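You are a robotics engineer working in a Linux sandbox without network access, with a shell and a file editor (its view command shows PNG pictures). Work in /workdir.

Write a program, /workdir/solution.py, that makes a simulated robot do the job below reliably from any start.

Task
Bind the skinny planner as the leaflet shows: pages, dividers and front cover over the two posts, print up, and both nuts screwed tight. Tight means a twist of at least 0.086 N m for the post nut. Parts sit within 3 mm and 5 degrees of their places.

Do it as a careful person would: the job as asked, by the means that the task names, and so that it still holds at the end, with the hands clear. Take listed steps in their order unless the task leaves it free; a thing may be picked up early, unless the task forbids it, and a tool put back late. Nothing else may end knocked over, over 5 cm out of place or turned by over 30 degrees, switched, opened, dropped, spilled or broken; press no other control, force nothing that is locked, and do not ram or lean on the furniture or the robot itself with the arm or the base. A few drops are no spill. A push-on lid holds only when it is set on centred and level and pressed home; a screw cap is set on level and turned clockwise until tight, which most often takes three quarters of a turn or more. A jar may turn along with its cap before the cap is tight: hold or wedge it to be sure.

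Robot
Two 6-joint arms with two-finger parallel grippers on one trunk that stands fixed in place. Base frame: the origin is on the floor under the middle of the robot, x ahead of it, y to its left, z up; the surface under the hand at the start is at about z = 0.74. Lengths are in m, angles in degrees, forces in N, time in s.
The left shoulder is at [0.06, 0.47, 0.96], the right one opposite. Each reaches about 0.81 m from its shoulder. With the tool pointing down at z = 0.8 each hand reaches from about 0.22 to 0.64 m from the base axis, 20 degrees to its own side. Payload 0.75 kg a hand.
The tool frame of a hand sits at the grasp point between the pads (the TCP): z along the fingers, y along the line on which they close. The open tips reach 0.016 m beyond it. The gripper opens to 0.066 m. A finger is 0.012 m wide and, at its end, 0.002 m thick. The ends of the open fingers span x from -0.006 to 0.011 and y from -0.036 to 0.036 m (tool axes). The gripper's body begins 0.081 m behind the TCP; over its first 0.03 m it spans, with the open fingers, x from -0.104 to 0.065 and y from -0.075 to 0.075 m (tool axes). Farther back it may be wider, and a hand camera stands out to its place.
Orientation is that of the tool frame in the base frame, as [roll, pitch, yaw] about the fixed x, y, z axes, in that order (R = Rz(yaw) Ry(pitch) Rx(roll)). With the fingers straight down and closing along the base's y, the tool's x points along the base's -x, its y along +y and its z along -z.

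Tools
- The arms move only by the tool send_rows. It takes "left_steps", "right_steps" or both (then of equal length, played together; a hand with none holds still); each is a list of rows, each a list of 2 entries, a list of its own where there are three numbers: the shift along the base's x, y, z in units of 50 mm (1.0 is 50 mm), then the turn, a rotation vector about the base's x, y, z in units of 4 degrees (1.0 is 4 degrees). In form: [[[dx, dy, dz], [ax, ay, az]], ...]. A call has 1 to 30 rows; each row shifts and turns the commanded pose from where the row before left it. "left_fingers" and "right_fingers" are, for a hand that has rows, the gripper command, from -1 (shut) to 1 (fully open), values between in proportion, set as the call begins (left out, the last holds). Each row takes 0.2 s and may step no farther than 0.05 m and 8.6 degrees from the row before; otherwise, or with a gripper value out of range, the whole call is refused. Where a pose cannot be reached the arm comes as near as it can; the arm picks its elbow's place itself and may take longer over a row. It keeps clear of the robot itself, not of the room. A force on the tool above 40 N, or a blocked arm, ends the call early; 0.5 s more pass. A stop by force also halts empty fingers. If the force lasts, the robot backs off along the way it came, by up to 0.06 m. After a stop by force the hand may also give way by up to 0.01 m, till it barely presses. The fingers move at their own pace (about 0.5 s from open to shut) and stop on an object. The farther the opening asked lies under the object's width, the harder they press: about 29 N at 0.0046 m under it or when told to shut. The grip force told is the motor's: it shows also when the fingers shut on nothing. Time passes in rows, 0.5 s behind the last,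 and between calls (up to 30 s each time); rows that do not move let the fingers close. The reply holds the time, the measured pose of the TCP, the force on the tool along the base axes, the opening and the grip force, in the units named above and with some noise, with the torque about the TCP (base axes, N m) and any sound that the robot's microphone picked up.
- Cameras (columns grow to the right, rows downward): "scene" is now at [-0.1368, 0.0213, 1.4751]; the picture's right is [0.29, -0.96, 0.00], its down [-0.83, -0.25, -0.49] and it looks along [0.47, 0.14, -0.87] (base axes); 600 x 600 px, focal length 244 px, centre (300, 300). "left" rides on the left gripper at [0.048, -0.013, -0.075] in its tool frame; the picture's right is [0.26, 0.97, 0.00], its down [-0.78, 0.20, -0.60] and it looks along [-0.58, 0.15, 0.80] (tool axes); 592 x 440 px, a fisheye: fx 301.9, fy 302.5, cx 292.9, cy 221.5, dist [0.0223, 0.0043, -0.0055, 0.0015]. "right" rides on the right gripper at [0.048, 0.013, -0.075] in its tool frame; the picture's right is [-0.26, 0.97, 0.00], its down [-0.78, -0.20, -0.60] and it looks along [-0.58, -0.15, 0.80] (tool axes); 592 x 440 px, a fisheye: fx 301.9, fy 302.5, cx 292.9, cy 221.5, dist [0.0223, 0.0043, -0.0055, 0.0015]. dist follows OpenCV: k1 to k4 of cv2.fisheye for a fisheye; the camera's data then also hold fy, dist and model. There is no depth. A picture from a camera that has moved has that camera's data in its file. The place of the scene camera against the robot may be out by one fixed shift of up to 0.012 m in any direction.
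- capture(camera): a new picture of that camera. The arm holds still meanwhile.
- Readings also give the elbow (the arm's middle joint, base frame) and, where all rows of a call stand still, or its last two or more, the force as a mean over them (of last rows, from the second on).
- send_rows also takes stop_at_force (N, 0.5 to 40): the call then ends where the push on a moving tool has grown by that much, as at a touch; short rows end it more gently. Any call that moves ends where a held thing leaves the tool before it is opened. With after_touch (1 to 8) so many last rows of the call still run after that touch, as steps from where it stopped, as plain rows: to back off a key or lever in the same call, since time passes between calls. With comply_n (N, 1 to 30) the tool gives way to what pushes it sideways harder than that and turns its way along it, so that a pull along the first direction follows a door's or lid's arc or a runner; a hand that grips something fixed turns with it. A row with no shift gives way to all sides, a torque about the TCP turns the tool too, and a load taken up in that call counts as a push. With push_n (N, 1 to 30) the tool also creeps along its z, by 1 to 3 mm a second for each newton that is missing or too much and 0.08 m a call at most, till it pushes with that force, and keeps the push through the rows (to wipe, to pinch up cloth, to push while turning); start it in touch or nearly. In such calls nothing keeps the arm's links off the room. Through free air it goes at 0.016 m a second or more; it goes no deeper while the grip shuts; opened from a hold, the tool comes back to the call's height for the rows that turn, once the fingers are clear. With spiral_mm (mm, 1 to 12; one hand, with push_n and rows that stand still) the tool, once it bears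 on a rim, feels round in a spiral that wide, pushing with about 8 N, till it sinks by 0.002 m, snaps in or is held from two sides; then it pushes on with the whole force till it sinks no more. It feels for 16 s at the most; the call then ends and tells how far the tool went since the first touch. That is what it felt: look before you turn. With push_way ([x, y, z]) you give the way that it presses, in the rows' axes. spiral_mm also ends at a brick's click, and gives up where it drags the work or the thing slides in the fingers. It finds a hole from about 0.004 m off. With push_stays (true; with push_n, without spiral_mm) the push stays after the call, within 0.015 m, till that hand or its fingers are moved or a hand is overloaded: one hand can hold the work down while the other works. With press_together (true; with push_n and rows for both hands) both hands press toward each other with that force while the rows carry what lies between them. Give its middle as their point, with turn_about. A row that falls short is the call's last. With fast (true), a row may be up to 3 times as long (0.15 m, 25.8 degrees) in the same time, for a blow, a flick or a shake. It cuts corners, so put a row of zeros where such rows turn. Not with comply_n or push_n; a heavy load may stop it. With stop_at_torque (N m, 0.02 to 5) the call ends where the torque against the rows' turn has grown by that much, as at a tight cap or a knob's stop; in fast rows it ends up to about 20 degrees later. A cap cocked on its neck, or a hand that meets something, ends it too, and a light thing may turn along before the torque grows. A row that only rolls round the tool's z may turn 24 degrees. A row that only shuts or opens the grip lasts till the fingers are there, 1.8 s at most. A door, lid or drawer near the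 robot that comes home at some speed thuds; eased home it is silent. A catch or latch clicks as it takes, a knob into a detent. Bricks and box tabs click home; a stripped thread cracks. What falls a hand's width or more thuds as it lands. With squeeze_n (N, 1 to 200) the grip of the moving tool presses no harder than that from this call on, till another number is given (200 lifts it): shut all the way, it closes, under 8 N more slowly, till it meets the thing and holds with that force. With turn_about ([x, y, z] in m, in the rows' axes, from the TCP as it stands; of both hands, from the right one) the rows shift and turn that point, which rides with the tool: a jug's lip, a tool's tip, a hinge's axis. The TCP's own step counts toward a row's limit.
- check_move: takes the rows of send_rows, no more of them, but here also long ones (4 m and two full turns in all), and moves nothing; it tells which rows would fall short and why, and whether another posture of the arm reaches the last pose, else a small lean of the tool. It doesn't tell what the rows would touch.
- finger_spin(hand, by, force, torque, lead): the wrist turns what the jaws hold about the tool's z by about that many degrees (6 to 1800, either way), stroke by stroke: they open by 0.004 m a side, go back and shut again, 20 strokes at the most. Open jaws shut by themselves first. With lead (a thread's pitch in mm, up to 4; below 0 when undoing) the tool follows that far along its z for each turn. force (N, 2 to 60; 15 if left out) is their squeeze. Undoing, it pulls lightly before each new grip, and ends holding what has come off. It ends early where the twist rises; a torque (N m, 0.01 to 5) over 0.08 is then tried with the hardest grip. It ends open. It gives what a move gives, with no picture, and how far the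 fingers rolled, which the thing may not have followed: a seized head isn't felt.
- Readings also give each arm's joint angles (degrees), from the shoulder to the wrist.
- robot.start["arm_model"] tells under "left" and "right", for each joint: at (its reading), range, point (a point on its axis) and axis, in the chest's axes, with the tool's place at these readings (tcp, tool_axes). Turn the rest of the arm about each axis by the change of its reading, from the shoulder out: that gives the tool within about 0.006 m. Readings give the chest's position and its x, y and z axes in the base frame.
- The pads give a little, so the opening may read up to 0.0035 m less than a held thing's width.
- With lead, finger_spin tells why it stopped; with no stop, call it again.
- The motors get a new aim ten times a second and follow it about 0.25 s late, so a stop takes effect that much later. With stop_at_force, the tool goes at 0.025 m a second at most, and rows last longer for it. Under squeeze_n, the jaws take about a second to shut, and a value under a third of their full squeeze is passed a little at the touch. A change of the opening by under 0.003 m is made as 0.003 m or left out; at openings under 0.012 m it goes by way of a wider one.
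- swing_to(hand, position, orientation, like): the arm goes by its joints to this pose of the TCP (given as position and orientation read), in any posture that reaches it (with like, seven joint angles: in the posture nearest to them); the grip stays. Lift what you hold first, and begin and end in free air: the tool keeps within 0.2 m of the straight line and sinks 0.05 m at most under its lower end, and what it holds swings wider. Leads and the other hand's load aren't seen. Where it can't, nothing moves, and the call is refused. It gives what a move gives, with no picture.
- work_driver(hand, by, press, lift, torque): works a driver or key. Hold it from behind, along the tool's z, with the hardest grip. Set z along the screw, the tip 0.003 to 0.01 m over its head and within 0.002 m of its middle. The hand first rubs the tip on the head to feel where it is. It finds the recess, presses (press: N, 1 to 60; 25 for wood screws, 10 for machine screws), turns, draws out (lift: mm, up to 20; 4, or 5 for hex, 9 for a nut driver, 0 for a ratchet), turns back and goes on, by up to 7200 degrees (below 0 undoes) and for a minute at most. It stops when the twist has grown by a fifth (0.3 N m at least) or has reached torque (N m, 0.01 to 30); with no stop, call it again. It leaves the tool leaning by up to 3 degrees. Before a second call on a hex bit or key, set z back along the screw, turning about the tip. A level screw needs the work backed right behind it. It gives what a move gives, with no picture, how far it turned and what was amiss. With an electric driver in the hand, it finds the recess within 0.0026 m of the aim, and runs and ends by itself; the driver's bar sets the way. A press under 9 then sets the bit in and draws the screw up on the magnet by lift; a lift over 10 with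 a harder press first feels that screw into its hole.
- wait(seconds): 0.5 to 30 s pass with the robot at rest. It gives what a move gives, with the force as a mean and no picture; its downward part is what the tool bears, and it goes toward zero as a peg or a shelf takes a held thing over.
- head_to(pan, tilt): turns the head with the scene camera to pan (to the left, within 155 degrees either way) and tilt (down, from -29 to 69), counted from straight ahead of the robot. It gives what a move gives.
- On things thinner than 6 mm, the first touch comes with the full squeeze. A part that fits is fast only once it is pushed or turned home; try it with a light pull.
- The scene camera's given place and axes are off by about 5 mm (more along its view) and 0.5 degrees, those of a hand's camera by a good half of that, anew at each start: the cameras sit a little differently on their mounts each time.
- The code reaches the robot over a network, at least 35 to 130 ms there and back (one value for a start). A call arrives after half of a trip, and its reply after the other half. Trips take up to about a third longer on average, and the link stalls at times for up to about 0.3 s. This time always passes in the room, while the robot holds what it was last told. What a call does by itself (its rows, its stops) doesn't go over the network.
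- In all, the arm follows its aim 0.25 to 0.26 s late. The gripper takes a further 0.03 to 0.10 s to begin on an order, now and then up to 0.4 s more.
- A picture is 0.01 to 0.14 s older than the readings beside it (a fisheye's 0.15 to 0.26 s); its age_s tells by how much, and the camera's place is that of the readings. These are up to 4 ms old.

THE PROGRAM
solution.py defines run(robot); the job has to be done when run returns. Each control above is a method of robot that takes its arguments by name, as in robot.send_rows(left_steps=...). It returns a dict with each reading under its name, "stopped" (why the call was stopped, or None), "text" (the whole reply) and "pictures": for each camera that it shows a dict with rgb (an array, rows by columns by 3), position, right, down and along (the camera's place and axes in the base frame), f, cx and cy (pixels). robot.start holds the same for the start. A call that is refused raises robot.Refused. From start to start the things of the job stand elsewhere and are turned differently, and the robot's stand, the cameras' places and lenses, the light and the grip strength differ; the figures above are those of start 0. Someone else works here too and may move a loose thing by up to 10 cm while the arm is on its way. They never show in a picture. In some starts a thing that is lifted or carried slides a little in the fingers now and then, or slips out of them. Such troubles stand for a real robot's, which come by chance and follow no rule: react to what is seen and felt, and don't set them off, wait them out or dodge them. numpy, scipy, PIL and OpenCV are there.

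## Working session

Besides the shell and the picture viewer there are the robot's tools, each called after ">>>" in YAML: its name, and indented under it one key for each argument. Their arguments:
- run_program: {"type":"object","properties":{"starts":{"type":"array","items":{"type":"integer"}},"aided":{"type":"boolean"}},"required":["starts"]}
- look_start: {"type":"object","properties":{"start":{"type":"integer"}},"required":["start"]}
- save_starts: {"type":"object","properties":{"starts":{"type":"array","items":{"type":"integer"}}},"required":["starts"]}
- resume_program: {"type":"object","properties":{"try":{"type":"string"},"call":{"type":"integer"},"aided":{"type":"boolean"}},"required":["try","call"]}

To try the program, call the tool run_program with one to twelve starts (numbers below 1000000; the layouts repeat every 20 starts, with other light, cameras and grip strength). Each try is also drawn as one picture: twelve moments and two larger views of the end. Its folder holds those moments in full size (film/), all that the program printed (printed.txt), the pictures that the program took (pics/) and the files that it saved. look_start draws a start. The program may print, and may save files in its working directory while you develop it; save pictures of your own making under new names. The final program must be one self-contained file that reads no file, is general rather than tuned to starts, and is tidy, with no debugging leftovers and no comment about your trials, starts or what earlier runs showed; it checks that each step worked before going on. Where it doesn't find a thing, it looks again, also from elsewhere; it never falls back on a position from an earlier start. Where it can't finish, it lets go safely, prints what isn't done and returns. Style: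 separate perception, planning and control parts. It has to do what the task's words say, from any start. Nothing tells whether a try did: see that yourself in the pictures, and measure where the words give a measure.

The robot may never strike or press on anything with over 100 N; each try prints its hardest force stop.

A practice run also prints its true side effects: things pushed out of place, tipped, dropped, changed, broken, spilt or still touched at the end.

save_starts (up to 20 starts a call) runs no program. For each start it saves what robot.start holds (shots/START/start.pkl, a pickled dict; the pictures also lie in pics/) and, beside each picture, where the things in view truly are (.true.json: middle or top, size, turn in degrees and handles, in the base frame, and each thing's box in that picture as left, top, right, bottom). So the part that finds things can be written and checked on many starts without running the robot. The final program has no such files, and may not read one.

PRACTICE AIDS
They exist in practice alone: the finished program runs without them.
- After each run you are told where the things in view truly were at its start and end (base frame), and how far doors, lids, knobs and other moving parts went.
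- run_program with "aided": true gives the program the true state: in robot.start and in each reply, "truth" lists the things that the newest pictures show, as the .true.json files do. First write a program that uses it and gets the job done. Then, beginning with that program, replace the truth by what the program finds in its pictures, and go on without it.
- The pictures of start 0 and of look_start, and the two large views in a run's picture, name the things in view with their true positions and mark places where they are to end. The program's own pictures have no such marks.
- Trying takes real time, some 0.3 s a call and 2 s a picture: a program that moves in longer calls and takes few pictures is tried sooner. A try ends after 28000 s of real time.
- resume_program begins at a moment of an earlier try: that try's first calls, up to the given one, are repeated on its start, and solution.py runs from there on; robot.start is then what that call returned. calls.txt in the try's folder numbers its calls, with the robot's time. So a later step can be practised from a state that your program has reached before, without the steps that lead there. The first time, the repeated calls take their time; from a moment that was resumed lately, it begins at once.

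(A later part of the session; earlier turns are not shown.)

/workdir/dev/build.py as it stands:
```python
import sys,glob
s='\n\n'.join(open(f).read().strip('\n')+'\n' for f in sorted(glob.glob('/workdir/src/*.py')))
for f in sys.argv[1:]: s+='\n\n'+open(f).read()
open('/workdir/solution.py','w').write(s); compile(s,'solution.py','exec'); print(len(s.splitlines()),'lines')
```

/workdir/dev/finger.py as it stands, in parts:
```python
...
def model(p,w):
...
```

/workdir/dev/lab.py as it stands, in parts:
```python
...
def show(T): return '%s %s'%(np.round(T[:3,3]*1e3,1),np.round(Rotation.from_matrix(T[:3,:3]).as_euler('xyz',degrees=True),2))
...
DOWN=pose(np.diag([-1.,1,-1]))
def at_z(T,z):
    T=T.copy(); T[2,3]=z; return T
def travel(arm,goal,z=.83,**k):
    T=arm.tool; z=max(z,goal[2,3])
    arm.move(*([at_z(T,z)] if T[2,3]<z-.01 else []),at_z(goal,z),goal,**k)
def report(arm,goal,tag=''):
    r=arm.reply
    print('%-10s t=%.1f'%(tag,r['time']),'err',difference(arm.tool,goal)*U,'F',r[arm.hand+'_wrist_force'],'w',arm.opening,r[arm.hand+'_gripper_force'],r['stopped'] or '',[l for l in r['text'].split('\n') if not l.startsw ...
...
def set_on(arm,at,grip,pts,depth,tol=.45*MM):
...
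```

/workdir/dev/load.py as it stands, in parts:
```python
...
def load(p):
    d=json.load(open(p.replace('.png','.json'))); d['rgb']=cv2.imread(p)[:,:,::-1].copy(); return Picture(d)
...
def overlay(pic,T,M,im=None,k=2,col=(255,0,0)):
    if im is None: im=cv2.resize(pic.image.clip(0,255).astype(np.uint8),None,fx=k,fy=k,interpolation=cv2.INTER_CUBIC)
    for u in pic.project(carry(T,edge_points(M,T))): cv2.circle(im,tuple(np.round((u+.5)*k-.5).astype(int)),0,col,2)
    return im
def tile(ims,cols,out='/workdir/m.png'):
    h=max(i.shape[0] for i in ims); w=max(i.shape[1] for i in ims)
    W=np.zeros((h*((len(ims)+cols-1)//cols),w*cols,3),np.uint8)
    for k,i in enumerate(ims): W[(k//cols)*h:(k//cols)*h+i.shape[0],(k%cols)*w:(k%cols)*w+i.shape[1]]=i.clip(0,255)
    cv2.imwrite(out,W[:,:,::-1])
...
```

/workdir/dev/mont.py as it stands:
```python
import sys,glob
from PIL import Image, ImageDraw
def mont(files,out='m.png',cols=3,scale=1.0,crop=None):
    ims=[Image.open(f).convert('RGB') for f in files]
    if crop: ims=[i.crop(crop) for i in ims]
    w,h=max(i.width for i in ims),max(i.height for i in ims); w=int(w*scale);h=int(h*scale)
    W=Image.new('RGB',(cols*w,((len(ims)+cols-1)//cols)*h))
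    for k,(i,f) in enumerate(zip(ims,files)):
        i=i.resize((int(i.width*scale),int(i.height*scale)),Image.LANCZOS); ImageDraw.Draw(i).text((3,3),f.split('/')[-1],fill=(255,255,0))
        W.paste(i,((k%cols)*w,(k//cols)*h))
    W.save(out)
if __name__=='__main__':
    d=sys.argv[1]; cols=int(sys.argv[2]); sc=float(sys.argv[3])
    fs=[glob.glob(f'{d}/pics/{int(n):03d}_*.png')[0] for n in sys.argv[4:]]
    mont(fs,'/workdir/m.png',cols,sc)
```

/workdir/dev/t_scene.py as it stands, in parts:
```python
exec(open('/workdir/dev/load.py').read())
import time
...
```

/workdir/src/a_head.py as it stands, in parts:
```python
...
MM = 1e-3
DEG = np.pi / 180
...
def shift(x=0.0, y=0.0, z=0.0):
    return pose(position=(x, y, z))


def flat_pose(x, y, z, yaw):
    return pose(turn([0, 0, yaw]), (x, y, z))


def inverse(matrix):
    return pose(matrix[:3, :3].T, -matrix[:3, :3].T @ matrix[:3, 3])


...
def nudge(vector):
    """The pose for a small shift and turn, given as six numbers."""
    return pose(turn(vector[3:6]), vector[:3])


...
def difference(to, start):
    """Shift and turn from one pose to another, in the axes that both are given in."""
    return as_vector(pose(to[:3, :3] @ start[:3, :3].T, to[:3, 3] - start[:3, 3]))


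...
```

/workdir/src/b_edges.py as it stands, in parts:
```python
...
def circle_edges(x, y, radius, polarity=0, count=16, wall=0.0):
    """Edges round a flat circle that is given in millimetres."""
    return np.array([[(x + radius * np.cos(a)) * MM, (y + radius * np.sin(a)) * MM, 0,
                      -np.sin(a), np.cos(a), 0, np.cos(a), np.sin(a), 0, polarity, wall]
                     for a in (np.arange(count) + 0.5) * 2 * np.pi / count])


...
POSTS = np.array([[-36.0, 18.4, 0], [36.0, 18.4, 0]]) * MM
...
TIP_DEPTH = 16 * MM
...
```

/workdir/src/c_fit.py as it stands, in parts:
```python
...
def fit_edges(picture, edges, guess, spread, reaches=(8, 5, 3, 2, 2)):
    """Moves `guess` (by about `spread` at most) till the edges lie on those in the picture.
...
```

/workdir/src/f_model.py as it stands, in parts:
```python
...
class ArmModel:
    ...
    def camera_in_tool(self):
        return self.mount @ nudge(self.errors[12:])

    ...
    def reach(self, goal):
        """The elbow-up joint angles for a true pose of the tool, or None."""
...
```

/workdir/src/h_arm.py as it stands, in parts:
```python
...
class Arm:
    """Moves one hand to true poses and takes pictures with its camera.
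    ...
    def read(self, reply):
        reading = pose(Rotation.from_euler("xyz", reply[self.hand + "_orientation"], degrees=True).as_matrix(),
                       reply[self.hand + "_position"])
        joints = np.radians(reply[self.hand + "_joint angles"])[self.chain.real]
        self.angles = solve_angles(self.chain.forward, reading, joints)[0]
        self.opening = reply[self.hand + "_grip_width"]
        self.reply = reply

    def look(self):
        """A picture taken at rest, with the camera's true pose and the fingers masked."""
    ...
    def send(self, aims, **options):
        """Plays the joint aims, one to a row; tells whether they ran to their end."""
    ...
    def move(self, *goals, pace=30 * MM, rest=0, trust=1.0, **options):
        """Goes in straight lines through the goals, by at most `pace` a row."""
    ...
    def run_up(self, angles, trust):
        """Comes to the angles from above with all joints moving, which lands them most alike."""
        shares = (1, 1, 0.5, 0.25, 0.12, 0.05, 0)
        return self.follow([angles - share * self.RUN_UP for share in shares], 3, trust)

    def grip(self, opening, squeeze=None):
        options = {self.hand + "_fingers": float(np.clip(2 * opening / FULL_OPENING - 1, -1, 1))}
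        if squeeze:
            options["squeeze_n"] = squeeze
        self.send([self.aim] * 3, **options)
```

```bash
cd /workdir; ls runs; grep -v '^left_[jeo]\|^right_\|^chest\|^head\|joints moved' runs/009*/printed.txt | cut -c1-460
```

```text
002_start8
003_start0
004_start4
005_start4
006_start9
007_start9
008_start8
009_start8
dict_keys(['stopped', 'text', 'time', 'left_position', 'left_orientation', 'left_wrist_force', 'left_wrist_torque', 'left_grip_width', 'left_gripper_force', 'left_joint angles', 'left_elbow', 'right_position', 'right_orientation', 'right_wrist_force', 'right_wrist_torque', 'right_grip_width', 'right_gripper_force', 'right_joint angles', 'right_elbow', 'chest position', 'chest axes', 'head pan, tilt', 'taken', 'truth', 'pictures', 'arm_model'])
mount [ 49.   -9.5 -74.4] [-36.62   0.01  75.18] 0.9722222222222222
   sight month pages 0.85 0.95 [341.1 260.9 757.8] [-1.05  2.27 15.45]
   errors [ 0.   -0.14 -0.12 -3.28 -0.12 -0.12] [351.7 266.4 761. ] [ 0.    0.   13.05]
   sight month pages 0.97 0.63 [345.2 268.5 761.5] [-0.5   0.44 13.1 ]
   errors [ 0.    0.18 -0.72 -3.51  0.09  5.24] [350.6 266.8 761. ] [ 0.   0.  18.3]
   sight month pages 0.94 0.90 [350.4 266.1 761.6] [ 0.01  0.55 18.39]
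   errors [ 0.    0.15 -0.36 -3.36 -0.28  5.2 ] [350.3 266.5 761. ] [ 0.   0.  18.4]
   sight month pages 0.89 0.93 [350.2 266.4 761.5] [ 0.14  0.23 18.47]
   posts 0.60 [-0.12 -0.77 -0.12 -0.8 ] [350.3 265.8 775.3] [-0.    0.   18.51]
   sight front cover 0.93 1.00 [363.  -5. 763.] [-0.28 -0.31 -2.28]
above      t=178.0 err [ 4.39 -1.82  3.14 -0.22 -0.99  0.3 ] F [-10.0, 14.5, 2.4] w 0.066 0.0  []
down       t=180.0 err [-2.56  1.2  -2.18 -0.03  0.55 -0.1 ] F [-1.3, 0.7, 3.5] w 0.066 0.0  []
shut       t=181.8 err [-0.69  0.41 -0.22  0.12  0.18  0.  ] F [-4.9, 6.4, 4.4] w 0.055 18.5  []
   held 0.99 0.93 [-2.6 -1.3  8.5] [-0.24  0.9   0.04]
time: 187.1
left_position: [0.3424, 0.2546, 0.8249]
left_wrist_force: [6.7, -6.5, -3.8]
left_mean force: [6.87, -6.01, -3.86]
left_wrist_torque: [0.06, -0.01, 0.05]
left_grip_width: 0.055
left_gripper_force: 18.0
left joints allow a turn about the tool's z of: [220.0, -120.0]
   held 1.00 0.95 [-3.6 -1.5 15.1] [ 0.49 -2.77  0.06]
   settle 0 [-0.81 -0.25 -0.82 -0.22] h 6.0 [ 0.12  0.23 -0.11 -0.01  0.32  0.14]
   settle 1 [-1.7  -0.43 -1.66 -0.54] h 2.2 [ 0.25 -0.    0.24 -0.05 -0.08  0.19]
   settle 2 [-0.69 -1.23 -0.89 -0.63] h 2.6 [ 0.04  0.03  0.06  0.35 -0.12  0.28]
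   settle 3 [ 0.22 -0.83  0.18 -0.7 ] h 3.3 [-0.02  0.01 -0.12  0.24  0.01 -0.09]
   settle 4 [ 0.35 -0.27  0.43 -0.51] h 3.0 [ 0.06 -0.07  0.12 -0.14 -0.32 -0.02]
   settle 5 [ 0.5  -0.15  0.54 -0.25] h 2.6 [-0.09  0.16 -0.18  0.19  0.15 -0.32]
   settle 6 [ 0.77  0.01  0.85 -0.22] h 2.4 [ 0.01  0.11 -0.02 -0.2  -0.14 -0.02]
   settle 7 [ 0.74  0.12  0.82 -0.11] h 2.8 [-0.17  0.05 -0.04  0.25 -0.11 -0.55]
   settle 8 [-0.09  0.26 -0.21  0.64] h 2.5 [-0.04  0.07  0.01 -0.05  0.07  0.31]
   settle 9 [0.33 0.07 0.24 0.34] h 3.8 [-0.03  0.02 -0.28 -0.04  0.41  0.2 ]
pushed     t=216.6 err [-1.91  0.62 -4.27  0.28  0.58  0.32] F [1.6, -0.9, 3.6] w 0.055 18.4  []
bottom     t=218.5 err [-0.35  0.28  0.36  0.19 -0.   -0.25] F [-0.5, 2.3, 2.4] w 0.055 18.6  []
   held 0.99 0.95 [-3.5 -1.5 15.1] [ 0.43 -2.47  0.05]
open       t=220.2 err [-0.27  0.21 -0.13  0.13 -0.22 -0.27] F [2.9, -1.4, 3.5] w 0.066 0.1  []
   sight front cover 1.00 0.97 [348.1 266.8 763.7] [-0.24  0.07 18.25]
   posts 0.76 [ 0.63 -0.8   0.63 -0.44] [349.1 266.5 774.8] [-0.    0.   18.53]
   nut 1.54 0.80 1.00 [259.5 401.5 756. ] [0. 0. 0.] [259.8 401.7 756. ] [-0.  0. -0.]
   nut 1.61 0.78 1.00 [259.3 401.7 756. ] [ 0.  0. -0.] [259.6 401.8 756. ] [0. 0. 0.]
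above      t=230.8 err [ 2.26 -1.72  0.31 -0.09 -0.12  0.61] F [-4.9, 2.0, 3.9] w 0.0361 0.0  []
down       t=232.6 err [-1.64  0.5   0.07 -0.08 -0.14 -0.37] F [2.0, -1.8, 4.2] w 0.0361 0.1  []
shut       t=235.1 err [-3.18  1.86 -0.64  0.26  0.33 -0.57] F [-1.0, 0.3, 1.5] w 0.0141 12.9  []
   nut 0.26 0.00 0.62 [268.  408.  805.6] [0.   0.   0.52] [268.  408.  805.6] [0.   0.   0.52]
   grip [-0.2  0.   7.4] [ 0.26  0.33 -0.57] [-6.2 -4.9  7.4] [ 0.26  0.33 -0.57]
   settle 0 [0.16 0.8 ] h 7.1 [ 0.04 -0.08  0.1  -0.4  -0.06  0.34]
   settle 1 [0.88 0.39] h 3.8 [-0.2  -0.09 -0.09  0.12  0.03 -0.32]
   settle 2 [-1.49  0.42] h 2.6 [ 0.13 -0.14  0.38 -0.05 -0.24  0.13]
   settle 3 [ 0.19 -0.71] h 2.4 [-0.01  0.26 -0.27  0.22  0.28 -0.21]
   settle 4 [0.03 0.  ] h 3.7 [-0.02 -0.03 -0.16  0.04  0.26 -0.18]
pushed     t=256.7 err [-0.99 -0.61 -0.93 -0.03  0.47  0.25] F [-1.3, 0.0, 10.8] w 0.0141 13.1  []
time: 288.3
left_position: [0.2943, 0.2645, 0.7877]
left_wrist_force: [-0.5, 0.8, 2.2]
left_mean force: [-0.54, 1.21, 1.92]
left_wrist_torque: [-0.02, 0.07, -0.03]
left_grip_width: 0.0097
left_gripper_force: 19.8
fingers rolled: 16.0
strokes: 1
stopped: the grip shut on nothing
spun       t=288.3 err [ -2.43   1.49  -4.02   0.19   1.65 -55.  ] F [-0.5, 0.8, 2.2] w 0.0097 19.8 the grip shut on nothing ['fingers rolled: 16.0', 'strokes: 1', 'stopped: the grip shut on nothing']
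[{'name': 'back cover', 'centre': [0.348, 0.258, 0.757], 'size': [0.056, 0.117, 0.035], 'yaw': -72.0, 'tilt': 0, 'foot_top_z': [0.74, 0.775]}, {'name': 'post nut', 'centre': [0.297, 0.263, 0.771], 'size': [0.015, 0.015, 0.01], 'yaw': 142.0, 'tilt': 90, 'foot_top_z': [0.762, 0.78]}, {'name': 'post nut', 'centre': [0.246, -0.003, 0.751], 'size': [0.015, 0.015, 0.01], 'yaw': 86.0, 'tilt': 0, 'foot_top_z': [0.746, 0.756]}]
time: 334.5
left_position: [0.2952, 0.2609, 0.7819]
left_wrist_force: [-0.5, 0.5, 2.5]
left_mean force: [-0.46, 0.7, 1.9]
left_wrist_torque: [-0.11, -0.13, -0.05]
left_grip_width: 0.066
left_gripper_force: 0.1
fingers rolled: 13.0
strokes: 2
stopped: the twist at the wrist rose to the torque asked for
spun       t=334.5 err [  -1.56   -2.24   -9.87   -1.72    2.52 -136.78] F [-0.5, 0.5, 2.5] w 0.066 0.1 the twist at the wrist rose to the torque asked for ['fingers rolled: 13.0', 'strokes: 2', 'stopped: the twist at the wrist rose to the torque asked for']
[{'name': 'back cover', 'centre': [0.348, 0.257, 0.757], 'size': [0.056, 0.117, 0.035], 'yaw': -73.0, 'tilt': 0, 'foot_top_z': [0.74, 0.775]}, {'name': 'post nut', 'centre': [0.302, 0.256, 0.771], 'size': [0.015, 0.015, 0.01], 'yaw': 130.0, 'tilt': 90, 'foot_top_z': [0.761, 0.782]}, {'name': 'post nut', 'centre': [0.246, -0.003, 0.751], 'size': [0.015, 0.015, 0.01], 'yaw': 86.0, 'tilt': 0, 'foot_top_z': [0.746, 0.756]}]
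time: 350.2
left_position: [0.2955, 0.2605, 0.7817]
left_wrist_force: [2.2, -1.4, 1.6]
left_mean force: [0.89, -0.6, 0.5]
left_wrist_torque: [0.12, 0.07, -0.04]
left_grip_width: 0.0233
left_gripper_force: 0.0
fingers rolled: 24.0
strokes: 2
stopped: the twist at the wrist rose to the torque asked for
spun       t=350.2 err [ -1.3   -2.7  -10.06   2.71  -2.23 174.67] F [2.2, -1.4, 1.6] w 0.0233 0.0 the twist at the wrist rose to the torque asked for ['fingers rolled: 24.0', 'strokes: 2', 'stopped: the twist at the wrist rose to the torque asked for']
[{'name': 'back cover', 'centre': [0.344, 0.26, 0.757], 'size': [0.056, 0.117, 0.035], 'yaw': -75.0, 'tilt': 0, 'foot_top_z': [0.74, 0.775]}, {'name': 'post nut', 'centre': [0.291, 0.26, 0.771], 'size': [0.015, 0.015, 0.01], 'yaw': 125.0, 'tilt': 90, 'foot_top_z': [0.761, 0.782]}, {'name': 'post nut', 'centre': [0.246, -0.003, 0.751], 'size': [0.015, 0.015, 0.01], 'yaw': 86.0, 'tilt': 0, 'foot_top_z': [0.746, 0.756]}]
time: 399.6
left_position: [0.2932, 0.2577, 0.7683]
left_wrist_force: [-1.9, 0.9, 1.8]
left_mean force: [-2.65, 1.63, 2.26]
left_wrist_torque: [0.01, -0.14, 0.04]
left_grip_width: 0.0
left_gripper_force: 23.6
fingers rolled: 0.0
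strokes: 0
stopped: the grip shut on nothing
spun       t=399.6 err [ -3.66  -5.88 -23.52   3.24  -2.12 129.75] F [-1.9, 0.9, 1.8] w 0.0 23.6 the grip shut on nothing ['fingers rolled: 0.0', 'strokes: 0', 'stopped: the grip shut on nothing']
[{'name': 'back cover', 'centre': [0.365, 0.247, 0.757], 'size': [0.056, 0.117, 0.035], 'yaw': -69.0, 'tilt': 0, 'foot_top_z': [0.74, 0.775]}, {'name': 'post nut', 'centre': [0.315, 0.234, 0.772], 'size': [0.015, 0.015, 0.01], 'yaw': 114.0, 'tilt': 90, 'foot_top_z': [0.763, 0.78]}, {'name': 'post nut', 'centre': [0.246, -0.003, 0.751], 'size': [0.015, 0.015, 0.01], 'yaw': 86.0, 'tilt': 0, 'foot_top_z': [0.746, 0.756]}]
Traceback (most recent call last):
  File "solution.py", line 834, in run
    L.grip(.04); L.move(at_z(L.tool,.81),pace=.008,rest=3); L.look()
                 ~~~~~~^^^^^^^^^^^^^^^^^^^^^^^^^^^^^^^^^^^
  File "solution.py", line 655, in move
    raise Setback(f"the {self.hand} arm can't reach {np.round(goal[:3, 3], 3)}")
<run_path>.Setback: the left arm can't reach [0.3  0.26 0.81]
```

```bash
cd /workdir && ls runs/009_start8/pics | grep png | tr '\n' ' '; cat runs/009_start8/calls.txt | tail -32 | tr '\n' ';'
```

```text
132_left.png 135_left.png 136_left.png 139_left.png 140_left.png 142_left.png 143_left.png 145_left.png 146_left.png 148_left.png 154_left.png 156_left.png 157_left.png 173_left.png 174_left.png 176_left.png 177_left.png 181_left.png 184_left.png 185_left.png 187_left.png 193_left.png 194_left.png 197_left.png 198_left.png 207_left.png 210_left.png 213_left.png 215_left.png 218_left.png 152 225.8 s send_rows;153 225.9 s capture;154 226.0 s capture;155 227.7 s send_rows;156 227.8 s capture;157 229.8 s send_rows;158 230.8 s send_rows;159 232.6 s send_rows;160 235.1 s send_rows;161 237.3 s send_rows;162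 237.4 s capture;163 237.5 s capture;164 240.2 s send_rows;165 240.2 s capture;166 240.4 s capture;167 241.6 s send_rows;168 244.2 s send_rows;169 246.8 s send_rows;170 249.4 s send_rows;171 252.0 s send_rows;172 254.7 s send_rows;173 256.7 s send_rows;174 256.8 s capture;175 288.3 s finger_spin;176 288.4 s capture;177 334.5 s finger_spin;178 334.6 s capture;179 350.2 s finger_spin;180 350.3 s capture;181 399.6 s finger_spin;182 399.7 s capture;183 401.1 s send_rows;
```

```bash
cd /workdir && python dev/mont.py runs/009_start8 3 0.9 154 157 174 181 187 194 198 207 210
```

```text
(no output)
```

View /workdir/m.png

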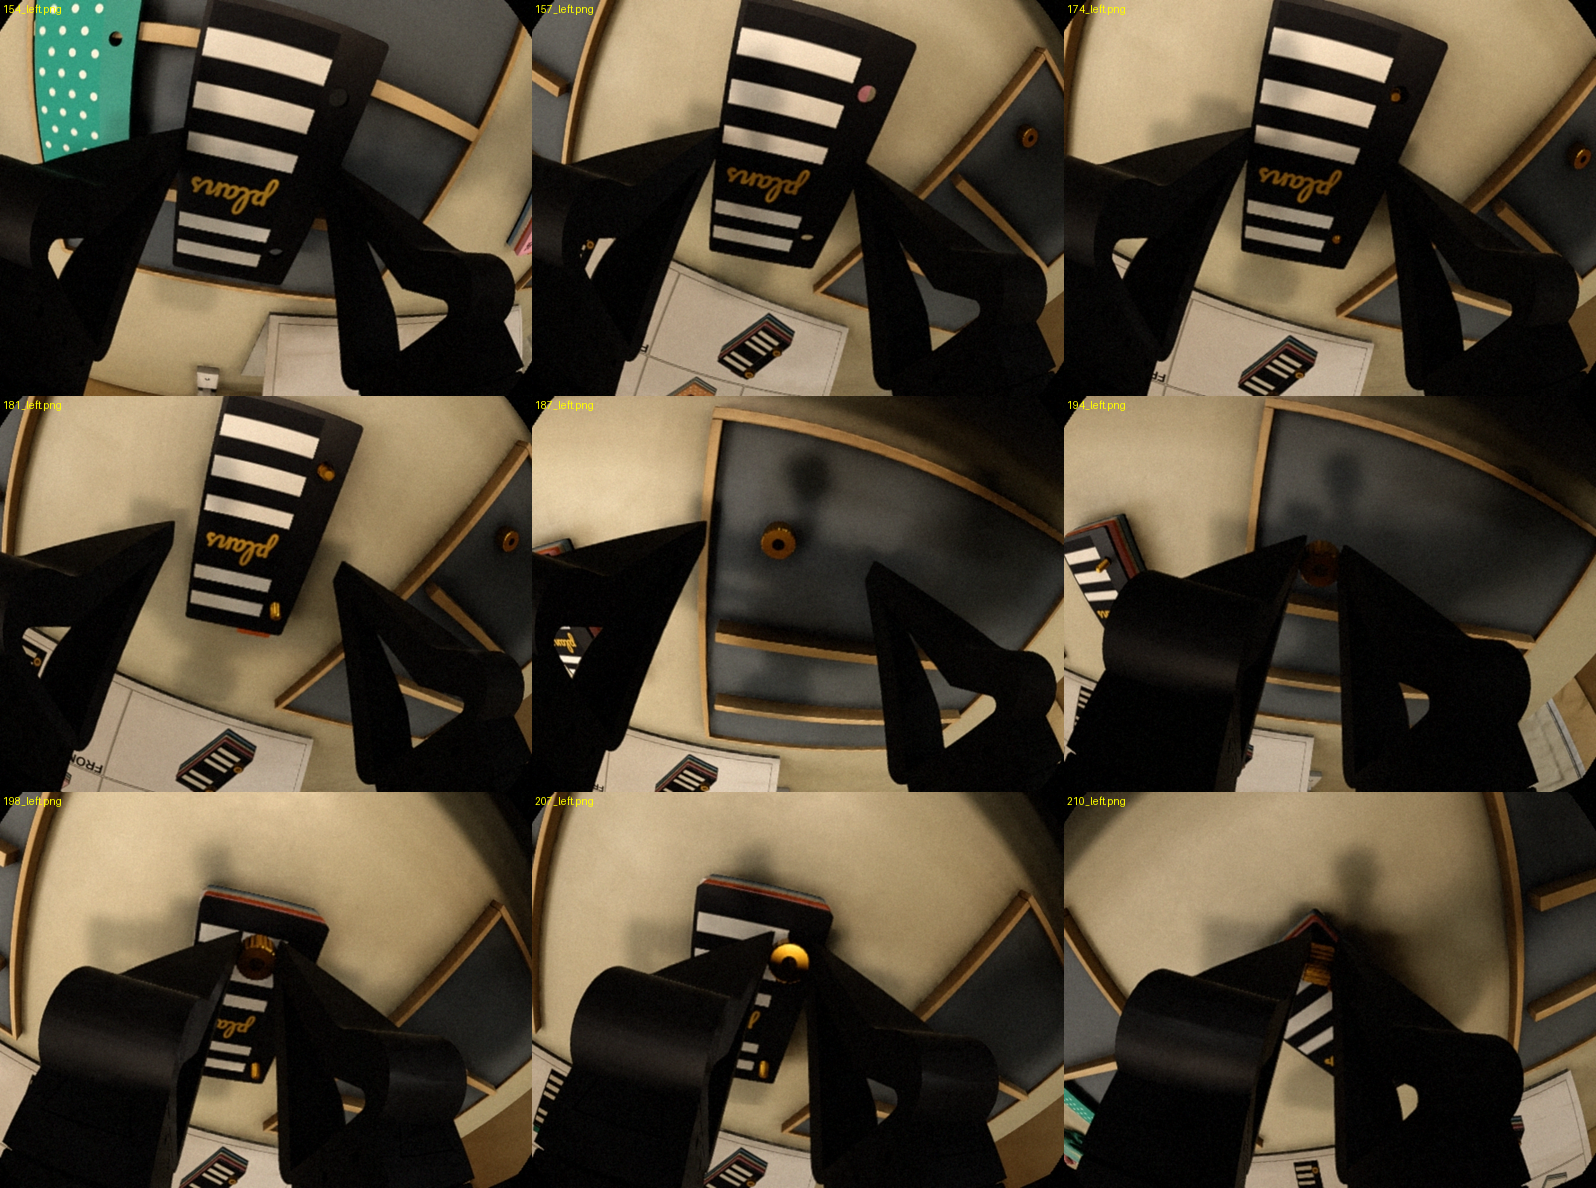

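```bash
cd /workdir && cat > /tmp/a.py <<'E'
exec(open('/workdir/dev/load.py').read())
ims=[]
d='runs/009_start8/pics/'
for f,c in [('187',(273,161)),('194',(285,186)),('198',(285,186)),('207',(285,186))]:
    im=load(d+f+'_left.png').image; x,y=c; r=40
    a=cv2.resize(im[y-r:y+r,x-r:x+r],None,fx=5,fy=5,interpolation=cv2.INTER_CUBIC)
    ims.append(255*(np.maximum(a,0)/255)**.5)
    b=np.log((np.maximum(a[...,0],0)+6)/(np.maximum(a[...,2],0)+6)); ims.append(np.repeat((b*110+30)[...,None],3,2))
    print(f,im[y,x-12],im[y,x],im[y+12,x],im[y-22,x])
tile(ims,4)
E
python /tmp/a.py
```

```text
187 [92.06 45.17  4.02] [5.98 0.85 0.11] [73.47 35.95  3.44] [39.86 29.46 19.12]
194 [15.    2.68  0.5 ] [15.83  5.3   0.38] [8.01 2.84 0.39] [47.42 24.95  3.03]
198 [23.62 10.07  1.24] [16.57  8.11  3.14] [16.65  8.81  1.62] [79.07 42.97  5.06]
207 [110.91  63.01   5.95] [10.84  1.48  0.75] [2.7  0.76 0.  ] [54.   31.68 14.93]
```

View /workdir/m.png

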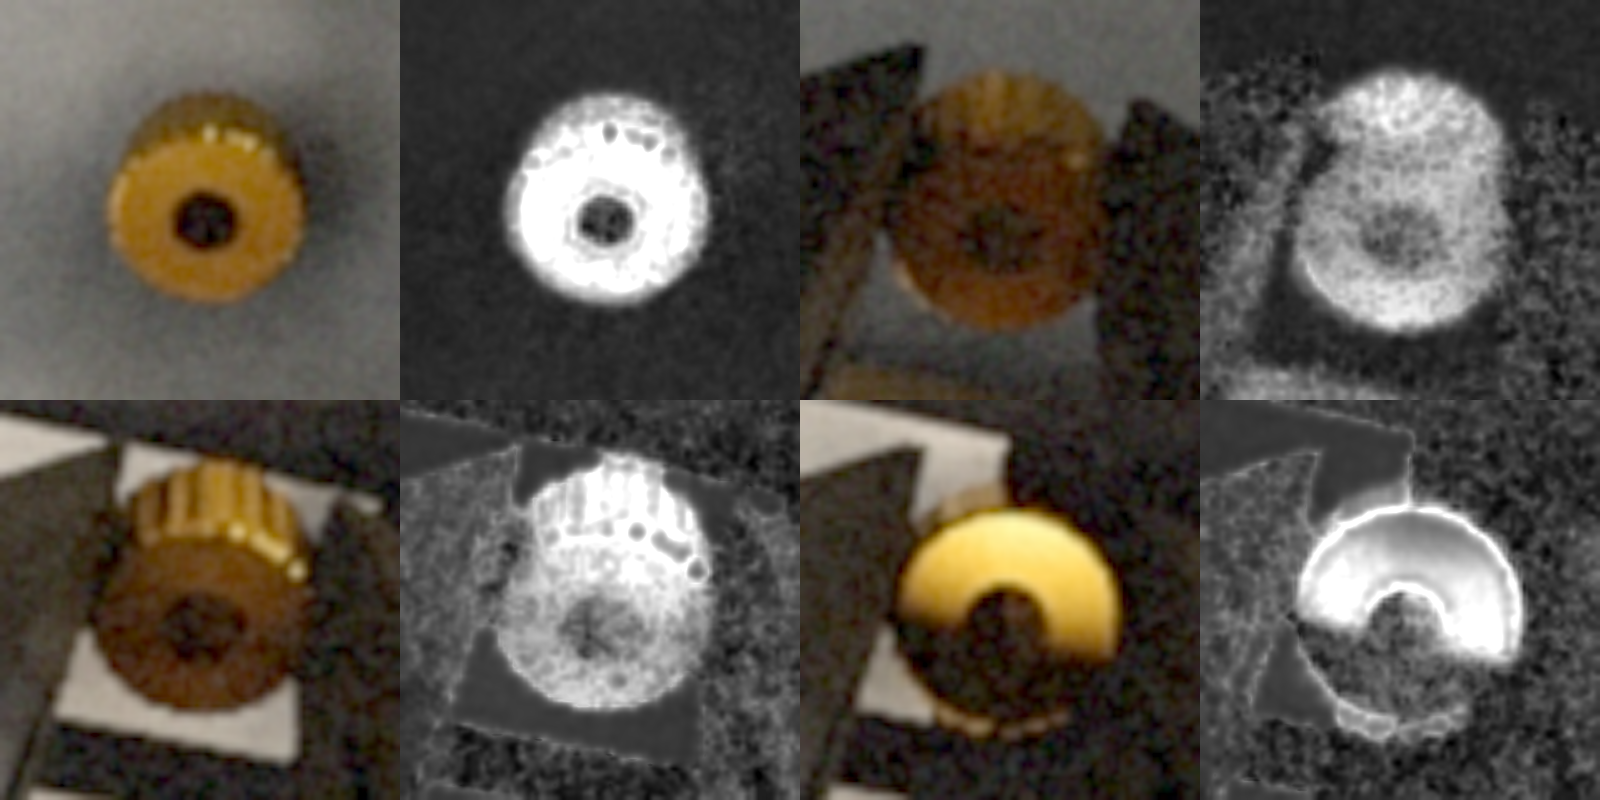

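```bash
cd /workdir && cat > dev/x4.py <<'E'
import json
NUT_OUT=circle_edges(0,0,7.5,0,60,wall=10*MM)
def precise(arm,goal,tol=.6*MM,ztol=1*MM):
    q=arm.model.reach(goal)
    for k in range(10):
        arm.run_up(q,[1,.6,.4][min(k,2)]); e=difference(arm.tool,goal); print('   precise',k,e*U)
        if np.linalg.norm(e[:2])<tol and abs(e[2])<ztol: break
def held_nut(arm,grip):
    pic=arm.look(); C=arm.model.camera_in_tool()
    f=fit_edges(pic,NUT_OUT,inverse(C)@inverse(grip),[1*MM,.3*MM,1*MM,1e-3,2*DEG,1e-4],(6,4,3,2,2))
    g=inverse(C@f.pose); print('   held nut %.2f %.2f'%(f.support,f.visible),show(grip@DOWN),show(g@DOWN)); return g
def tell(arm,ref,tag):
    report(arm,ref,tag); print('      torque',arm.reply['left_wrist_torque'],'j6 %.1f lag %.2f'%(arm.angles[5]/DEG,(arm.aim-arm.angles)[5]/DEG))
    r=arm.robot.capture(camera='left'); print('      ',[(t['name'],t['centre'],t['yaw'],t['tilt']) for t in r.get('truth',[]) if ('nut' in t['name'] and t['centre'][1]>.1) or 'back' in t['name']])
def run(robot):
    st=pickle.load(open('/workdir/shots/8/start.pkl','rb'))
    st['truth']=json.load(open('/workdir/shots/8/pics/000_scene.true.json'))['things']
    robot.start=st
    L=Arm(robot,'left'); r=robot.wait(seconds=.5); L.read(r); L.aim=L.angles.copy()
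    L.model.errors,L.model.mount,_,P,_,_=pickle.load(open('/workdir/runs/009_start8/state.pkl','rb'))
    place=flat_pose(.2596,.4018,.756,0); grip=shift(0,0,TIP_DEPTH-.0075)@DOWN
    L.grip(.04); travel(L,place@shift(0,0,.02)@grip,z=.80)
    precise(L,place@grip); grip=inverse(place)@L.tool
    L.grip(0,20); report(L,place@grip,'shut'); grip[1,3]=0
    L.move(at_z(L.tool,.80),pace=.01)
    at=P@shift(*POSTS[0])@shift(0,0,.010); at=flat_pose(*at[:3,3],90*DEG)
    travel(L,at@shift(0,.07,.012)@grip,z=.80,rest=3); grip=held_nut(L,grip)
    set_on(L,at,grip,np.array([[0,0,-.010]]),4*MM,tol=.35*MM); tell(L,at@grip,'set')
    pickle.dump((L.aim,grip,at),open('state.pkl','wb'))
    for k in range(3):
        aim=L.aim.copy()
        L.send([aim-np.eye(6)[5]*15*DEG*s for s in (1,2,3,4,5,6,6,6)]); tell(L,at@grip,'turn')
    L.grip(.03); tell(L,at@grip,'open')
E
python dev/build.py dev/lab.py dev/x4.py
```

```text
837 lines
```

>>> resume_program:
  try: "009_start8"
  call: 151
  aided: true

```text
start 8: the program ran to its end; ended at 269 s after 26 calls; force stops 0; side effects: none; picture: runs/010_start8/film.png
truly, at the start (base frame, m): back cover middle [0.35, 0.26, 0.757], turned -73.0 degrees; note page block middle [0.353, 0.491, 0.76], turned -89.0 degrees; teal tab divider middle [0.349, -0.097, 0.759], turned -94.0 degrees; week page block middle [0.354, 0.405, 0.76], turned -89.0 degrees; orange tab divider middle [0.362, 0.074, 0.759], turned -94.0 degrees; month page block middle [0.352, 0.577, 0.76], turned -89.0 degrees; striped front cover middle [0.35, -0.011, 0.759], turned -94.0 degrees; post nut middle [0.252, 0.397, 0.751], turned -167.0 degrees; post nut middle [0.246, -0.003, 0.751], turned 86.0 degrees; cover tray middle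 [0.335, -0.01, 0.749], turned -94.0 degrees; planner leaflet middle [0.618, 0.238, 0.873], turned -91.0 degrees; page tray middle [0.338, 0.491, 0.749], turned -89.0 degrees; folded teal t-shirt middle [0.53, -0.405, 0.771], turned -89.0 degrees
truly, at the end (base frame, m): back cover middle [0.337, 0.258, 0.757], turned -74.0 degrees; teal tab divider middle [0.349, -0.097, 0.759], turned -94.0 degrees; week page block middle [0.336, 0.257, 0.75], turned -74.0 degrees; orange tab divider middle [0.341, 0.261, 0.754], turned -74.0 degrees; month page block middle [0.336, 0.259, 0.758], turned -74.0 degrees; striped front cover middle [0.336, 0.259, 0.765], turned -74.0 degrees; post nut middle [0.305, 0.272, 0.776], turned 16.0 degrees; post nut middle [0.246, -0.003, 0.751], turned 86.0 degrees; page tray middle [0.338, 0.491, 0.749], turned -89.0 degrees; cover tray middle [0.335, -0.01, 0.749], turned -94.0 degrees; folded teal t-shirt middle [0.53, -0.405, 0.771], turned -89.0 degrees; planner leaflet middle [0.618, 0.238, 0.873], turned -91.0 degrees; folded teal t-shirt middle [0.54, -0.401, 0.75], turned -91.0 degrees
   precise 0 [ 0.82 -1.14 -0.42 -0.22 -0.36  0.72]
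   precise 1 [ 0.55  0.01  0.07 -0.06  0.04  0.23]
shut       t=236.9 err [-2.06  0.55 -0.52  0.23  0.48  0.1 ] F [-0.2, 2.1, 1.6] w 0.0139 20.8  []
   held nut 0.16 0.62 [0.6 0.  8.6] [-0.06  0.04  0.23] [0.2 0.  8.4] [-0.06  0.19  0.23]
   settle 0 [-0.21 -1.25] h 6.6 [ 0.09 -0.08  0.26  0.29 -0.59  0.21]
   settle 1 [0.7  0.59] h 3.9 [ 0.03 -0.15 -0.   -0.47 -0.04  0.26]
   settle 2 [1.04 0.34] h 2.9 [-0.07  0.01  0.01 -0.22 -0.18 -0.15]
   settle 3 [-1.99 -0.02] h 3.2 [ 0.17 -0.14  0.18  0.14  0.11  0.1 ]
   settle 4 [ 0.06 -0.18] h 2.4 [ 0.11 -0.    0.19 -0.21 -0.36  0.11]
pushed     t=260.1 err [-1.19 -0.37 -0.09  0.17 -0.18  0.13] F [-1.9, 3.6, 9.3] w 0.0139 20.5  []
   joints moved [ 0.23  0.46 -0.01 -0.2   0.23  0.69]
set        t=260.1 err [-1.19 -0.37 -0.09  0.17 -0.18  0.13] F [-1.9, 3.6, 9.3] w 0.0139 20.5  []
      torque [-0.17, -0.07, -0.06] j6 124.0 lag -0.30
       [('back cover', [0.342, 0.259, 0.757], -73.0, 0), ('post nut', [0.3, 0.269, 0.78], -76.0, 0)]
turn       t=262.4 err [ -1.14   1.92  -0.28  -1.07   0.93 -89.28] F [-3.4, 2.7, 8.8] w 0.0139 20.9  []
      torque [-0.14, -0.19, 0.17] j6 32.0 lag 1.66
       [('back cover', [0.341, 0.259, 0.757], -73.0, 0), ('post nut', [0.299, 0.271, 0.779], -165.0, 2)]
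turn       t=264.8 err [  -0.47    3.65   -1.22   -2.77    1.83 -179.16] F [-2.8, 4.8, 7.8] w 0.0139 21.3  []
      torque [-0.05, -0.17, 0.05] j6 -56.3 lag -0.05
       [('back cover', [0.34, 0.259, 0.757], -73.0, 0), ('post nut', [0.3, 0.274, 0.779], 107.0, 5)]
turn       t=267.1 err [ 2.18  0.67 -1.56  1.54 -0.74 90.78] F [5.7, -2.6, 4.3] w 0.0139 20.7  []
      torque [0.0, -0.08, 0.06] j6 -144.2 lag -2.14
       [('back cover', [0.337, 0.258, 0.757], -74.0, 0), ('post nut', [0.304, 0.271, 0.779], 17.0, 7)]
open       t=268.6 err [-2.81  1.7  -3.69  2.17 -0.61 90.36] F [2.1, -1.1, 1.3] w 0.0297 0.1  []
      torque [0.03, 0.0, 0.17] j6 -144.3 lag -2.02
       [('back cover', [0.337, 0.258, 0.757], -74.0, 0), ('post nut', [0.305, 0.272, 0.776], 16.0, 31)]
```

```bash
cd /workdir; cut -c1-300 runs/010*/printed.txt;  cat runs/010*/calls.txt | tail -32 | tr '\n' ';'; ls runs/010*/pics | grep png | tr '\n' ' '
```

```text
   precise 0 [ 0.82 -1.14 -0.42 -0.22 -0.36  0.72]
   precise 1 [ 0.55  0.01  0.07 -0.06  0.04  0.23]
shut       t=236.9 err [-2.06  0.55 -0.52  0.23  0.48  0.1 ] F [-0.2, 2.1, 1.6] w 0.0139 20.8  []
   held nut 0.16 0.62 [0.6 0.  8.6] [-0.06  0.04  0.23] [0.2 0.  8.4] [-0.06  0.19  0.23]
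   settle 0 [-0.21 -1.25] h 6.6 [ 0.09 -0.08  0.26  0.29 -0.59  0.21]
   settle 1 [0.7  0.59] h 3.9 [ 0.03 -0.15 -0.   -0.47 -0.04  0.26]
   settle 2 [1.04 0.34] h 2.9 [-0.07  0.01  0.01 -0.22 -0.18 -0.15]
   settle 3 [-1.99 -0.02] h 3.2 [ 0.17 -0.14  0.18  0.14  0.11  0.1 ]
   settle 4 [ 0.06 -0.18] h 2.4 [ 0.11 -0.    0.19 -0.21 -0.36  0.11]
pushed     t=260.1 err [-1.19 -0.37 -0.09  0.17 -0.18  0.13] F [-1.9, 3.6, 9.3] w 0.0139 20.5  []
   joints moved [ 0.23  0.46 -0.01 -0.2   0.23  0.69]
set        t=260.1 err [-1.19 -0.37 -0.09  0.17 -0.18  0.13] F [-1.9, 3.6, 9.3] w 0.0139 20.5  []
      torque [-0.17, -0.07, -0.06] j6 124.0 lag -0.30
       [('back cover', [0.342, 0.259, 0.757], -73.0, 0), ('post nut', [0.3, 0.269, 0.78], -76.0, 0)]
turn       t=262.4 err [ -1.14   1.92  -0.28  -1.07   0.93 -89.28] F [-3.4, 2.7, 8.8] w 0.0139 20.9  []
      torque [-0.14, -0.19, 0.17] j6 32.0 lag 1.66
       [('back cover', [0.341, 0.259, 0.757], -73.0, 0), ('post nut', [0.299, 0.271, 0.779], -165.0, 2)]
turn       t=264.8 err [  -0.47    3.65   -1.22   -2.77    1.83 -179.16] F [-2.8, 4.8, 7.8] w 0.0139 21.3  []
      torque [-0.05, -0.17, 0.05] j6 -56.3 lag -0.05
       [('back cover', [0.34, 0.259, 0.757], -73.0, 0), ('post nut', [0.3, 0.274, 0.779], 107.0, 5)]
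turn       t=267.1 err [ 2.18  0.67 -1.56  1.54 -0.74 90.78] F [5.7, -2.6, 4.3] w 0.0139 20.7  []
      torque [0.0, -0.08, 0.06] j6 -144.2 lag -2.14
       [('back cover', [0.337, 0.258, 0.757], -74.0, 0), ('post nut', [0.304, 0.271, 0.779], 17.0, 7)]
open       t=268.6 err [-2.81  1.7  -3.69  2.17 -0.61 90.36] F [2.1, -1.1, 1.3] w 0.0297 0.1  []
      torque [0.03, 0.0, 0.17] j6 -144.3 lag -2.02
       [('back cover', [0.337, 0.258, 0.757], -74.0, 0), ('post nut', [0.305, 0.272, 0.776], 16.0, 31)]
146 218.6 s capture;147 218.7 s capture;148 221.0 s send_rows;149 222.2 s send_rows;150 223.8 s send_rows;151 224.0 s capture;152 225.1 s wait;153 227.4 s send_rows;154 229.4 s send_rows;155 232.1 s send_rows;156 234.7 s send_rows;157 236.9 s send_rows;158 238.3 s send_rows;159 243.2 s send_rows;160 243.3 s capture;161 243.4 s capture;162 245.0 s send_rows;163 247.6 s send_rows;164 250.2 s send_rows;165 252.9 s send_rows;166 255.5 s send_rows;167 258.1 s send_rows;168 260.1 s send_rows;169 260.2 s capture;170 262.4 s send_rows;171 262.5 s capture;172 264.8 s send_rows;173 264.9 s capture;174 267.1 s send_rows;175 267.2 s capture;176 268.6 s send_rows;177 268.7 s capture;183_left.png 194_left.png 195_left.png 204_left.png 206_left.png 208_left.png 210_left.png 212_left.png 
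```

```bash
cd /workdir && cat > /tmp/a.py <<'E'
exec(open('/workdir/dev/load.py').read())
errs,mount,_,P,_,_=pickle.load(open('/workdir/runs/009_start8/state.pkl','rb'))
aim,grip,at=pickle.load(open('/workdir/runs/010_start8/state.pkl','rb'))
C=mount@nudge(errs[12:]); print(errs[12:]*1e3)
E=circle_edges(0,0,7.5,0,60,wall=10*MM)
ims=[]
for f in ('195','204','206','208','210','212'):
    pic=load(f'runs/010_start8/pics/{f}_left.png'); pic.image=255*(np.maximum(pic.image,0)/255)**.6
    k=4; im=overlay(pic,inverse(C)@inverse(grip),E,k=k,col=(0,255,0)); x,y=285,186;r=62
    ims.append(im[(y-r)*k:(y+r)*k,(x-r)*k:(x+r)*k])
tile(ims,3)
E
python /tmp/a.py
```

```text
[ 0.01  0.02 -0.02 -4.38  2.29  1.34]
```

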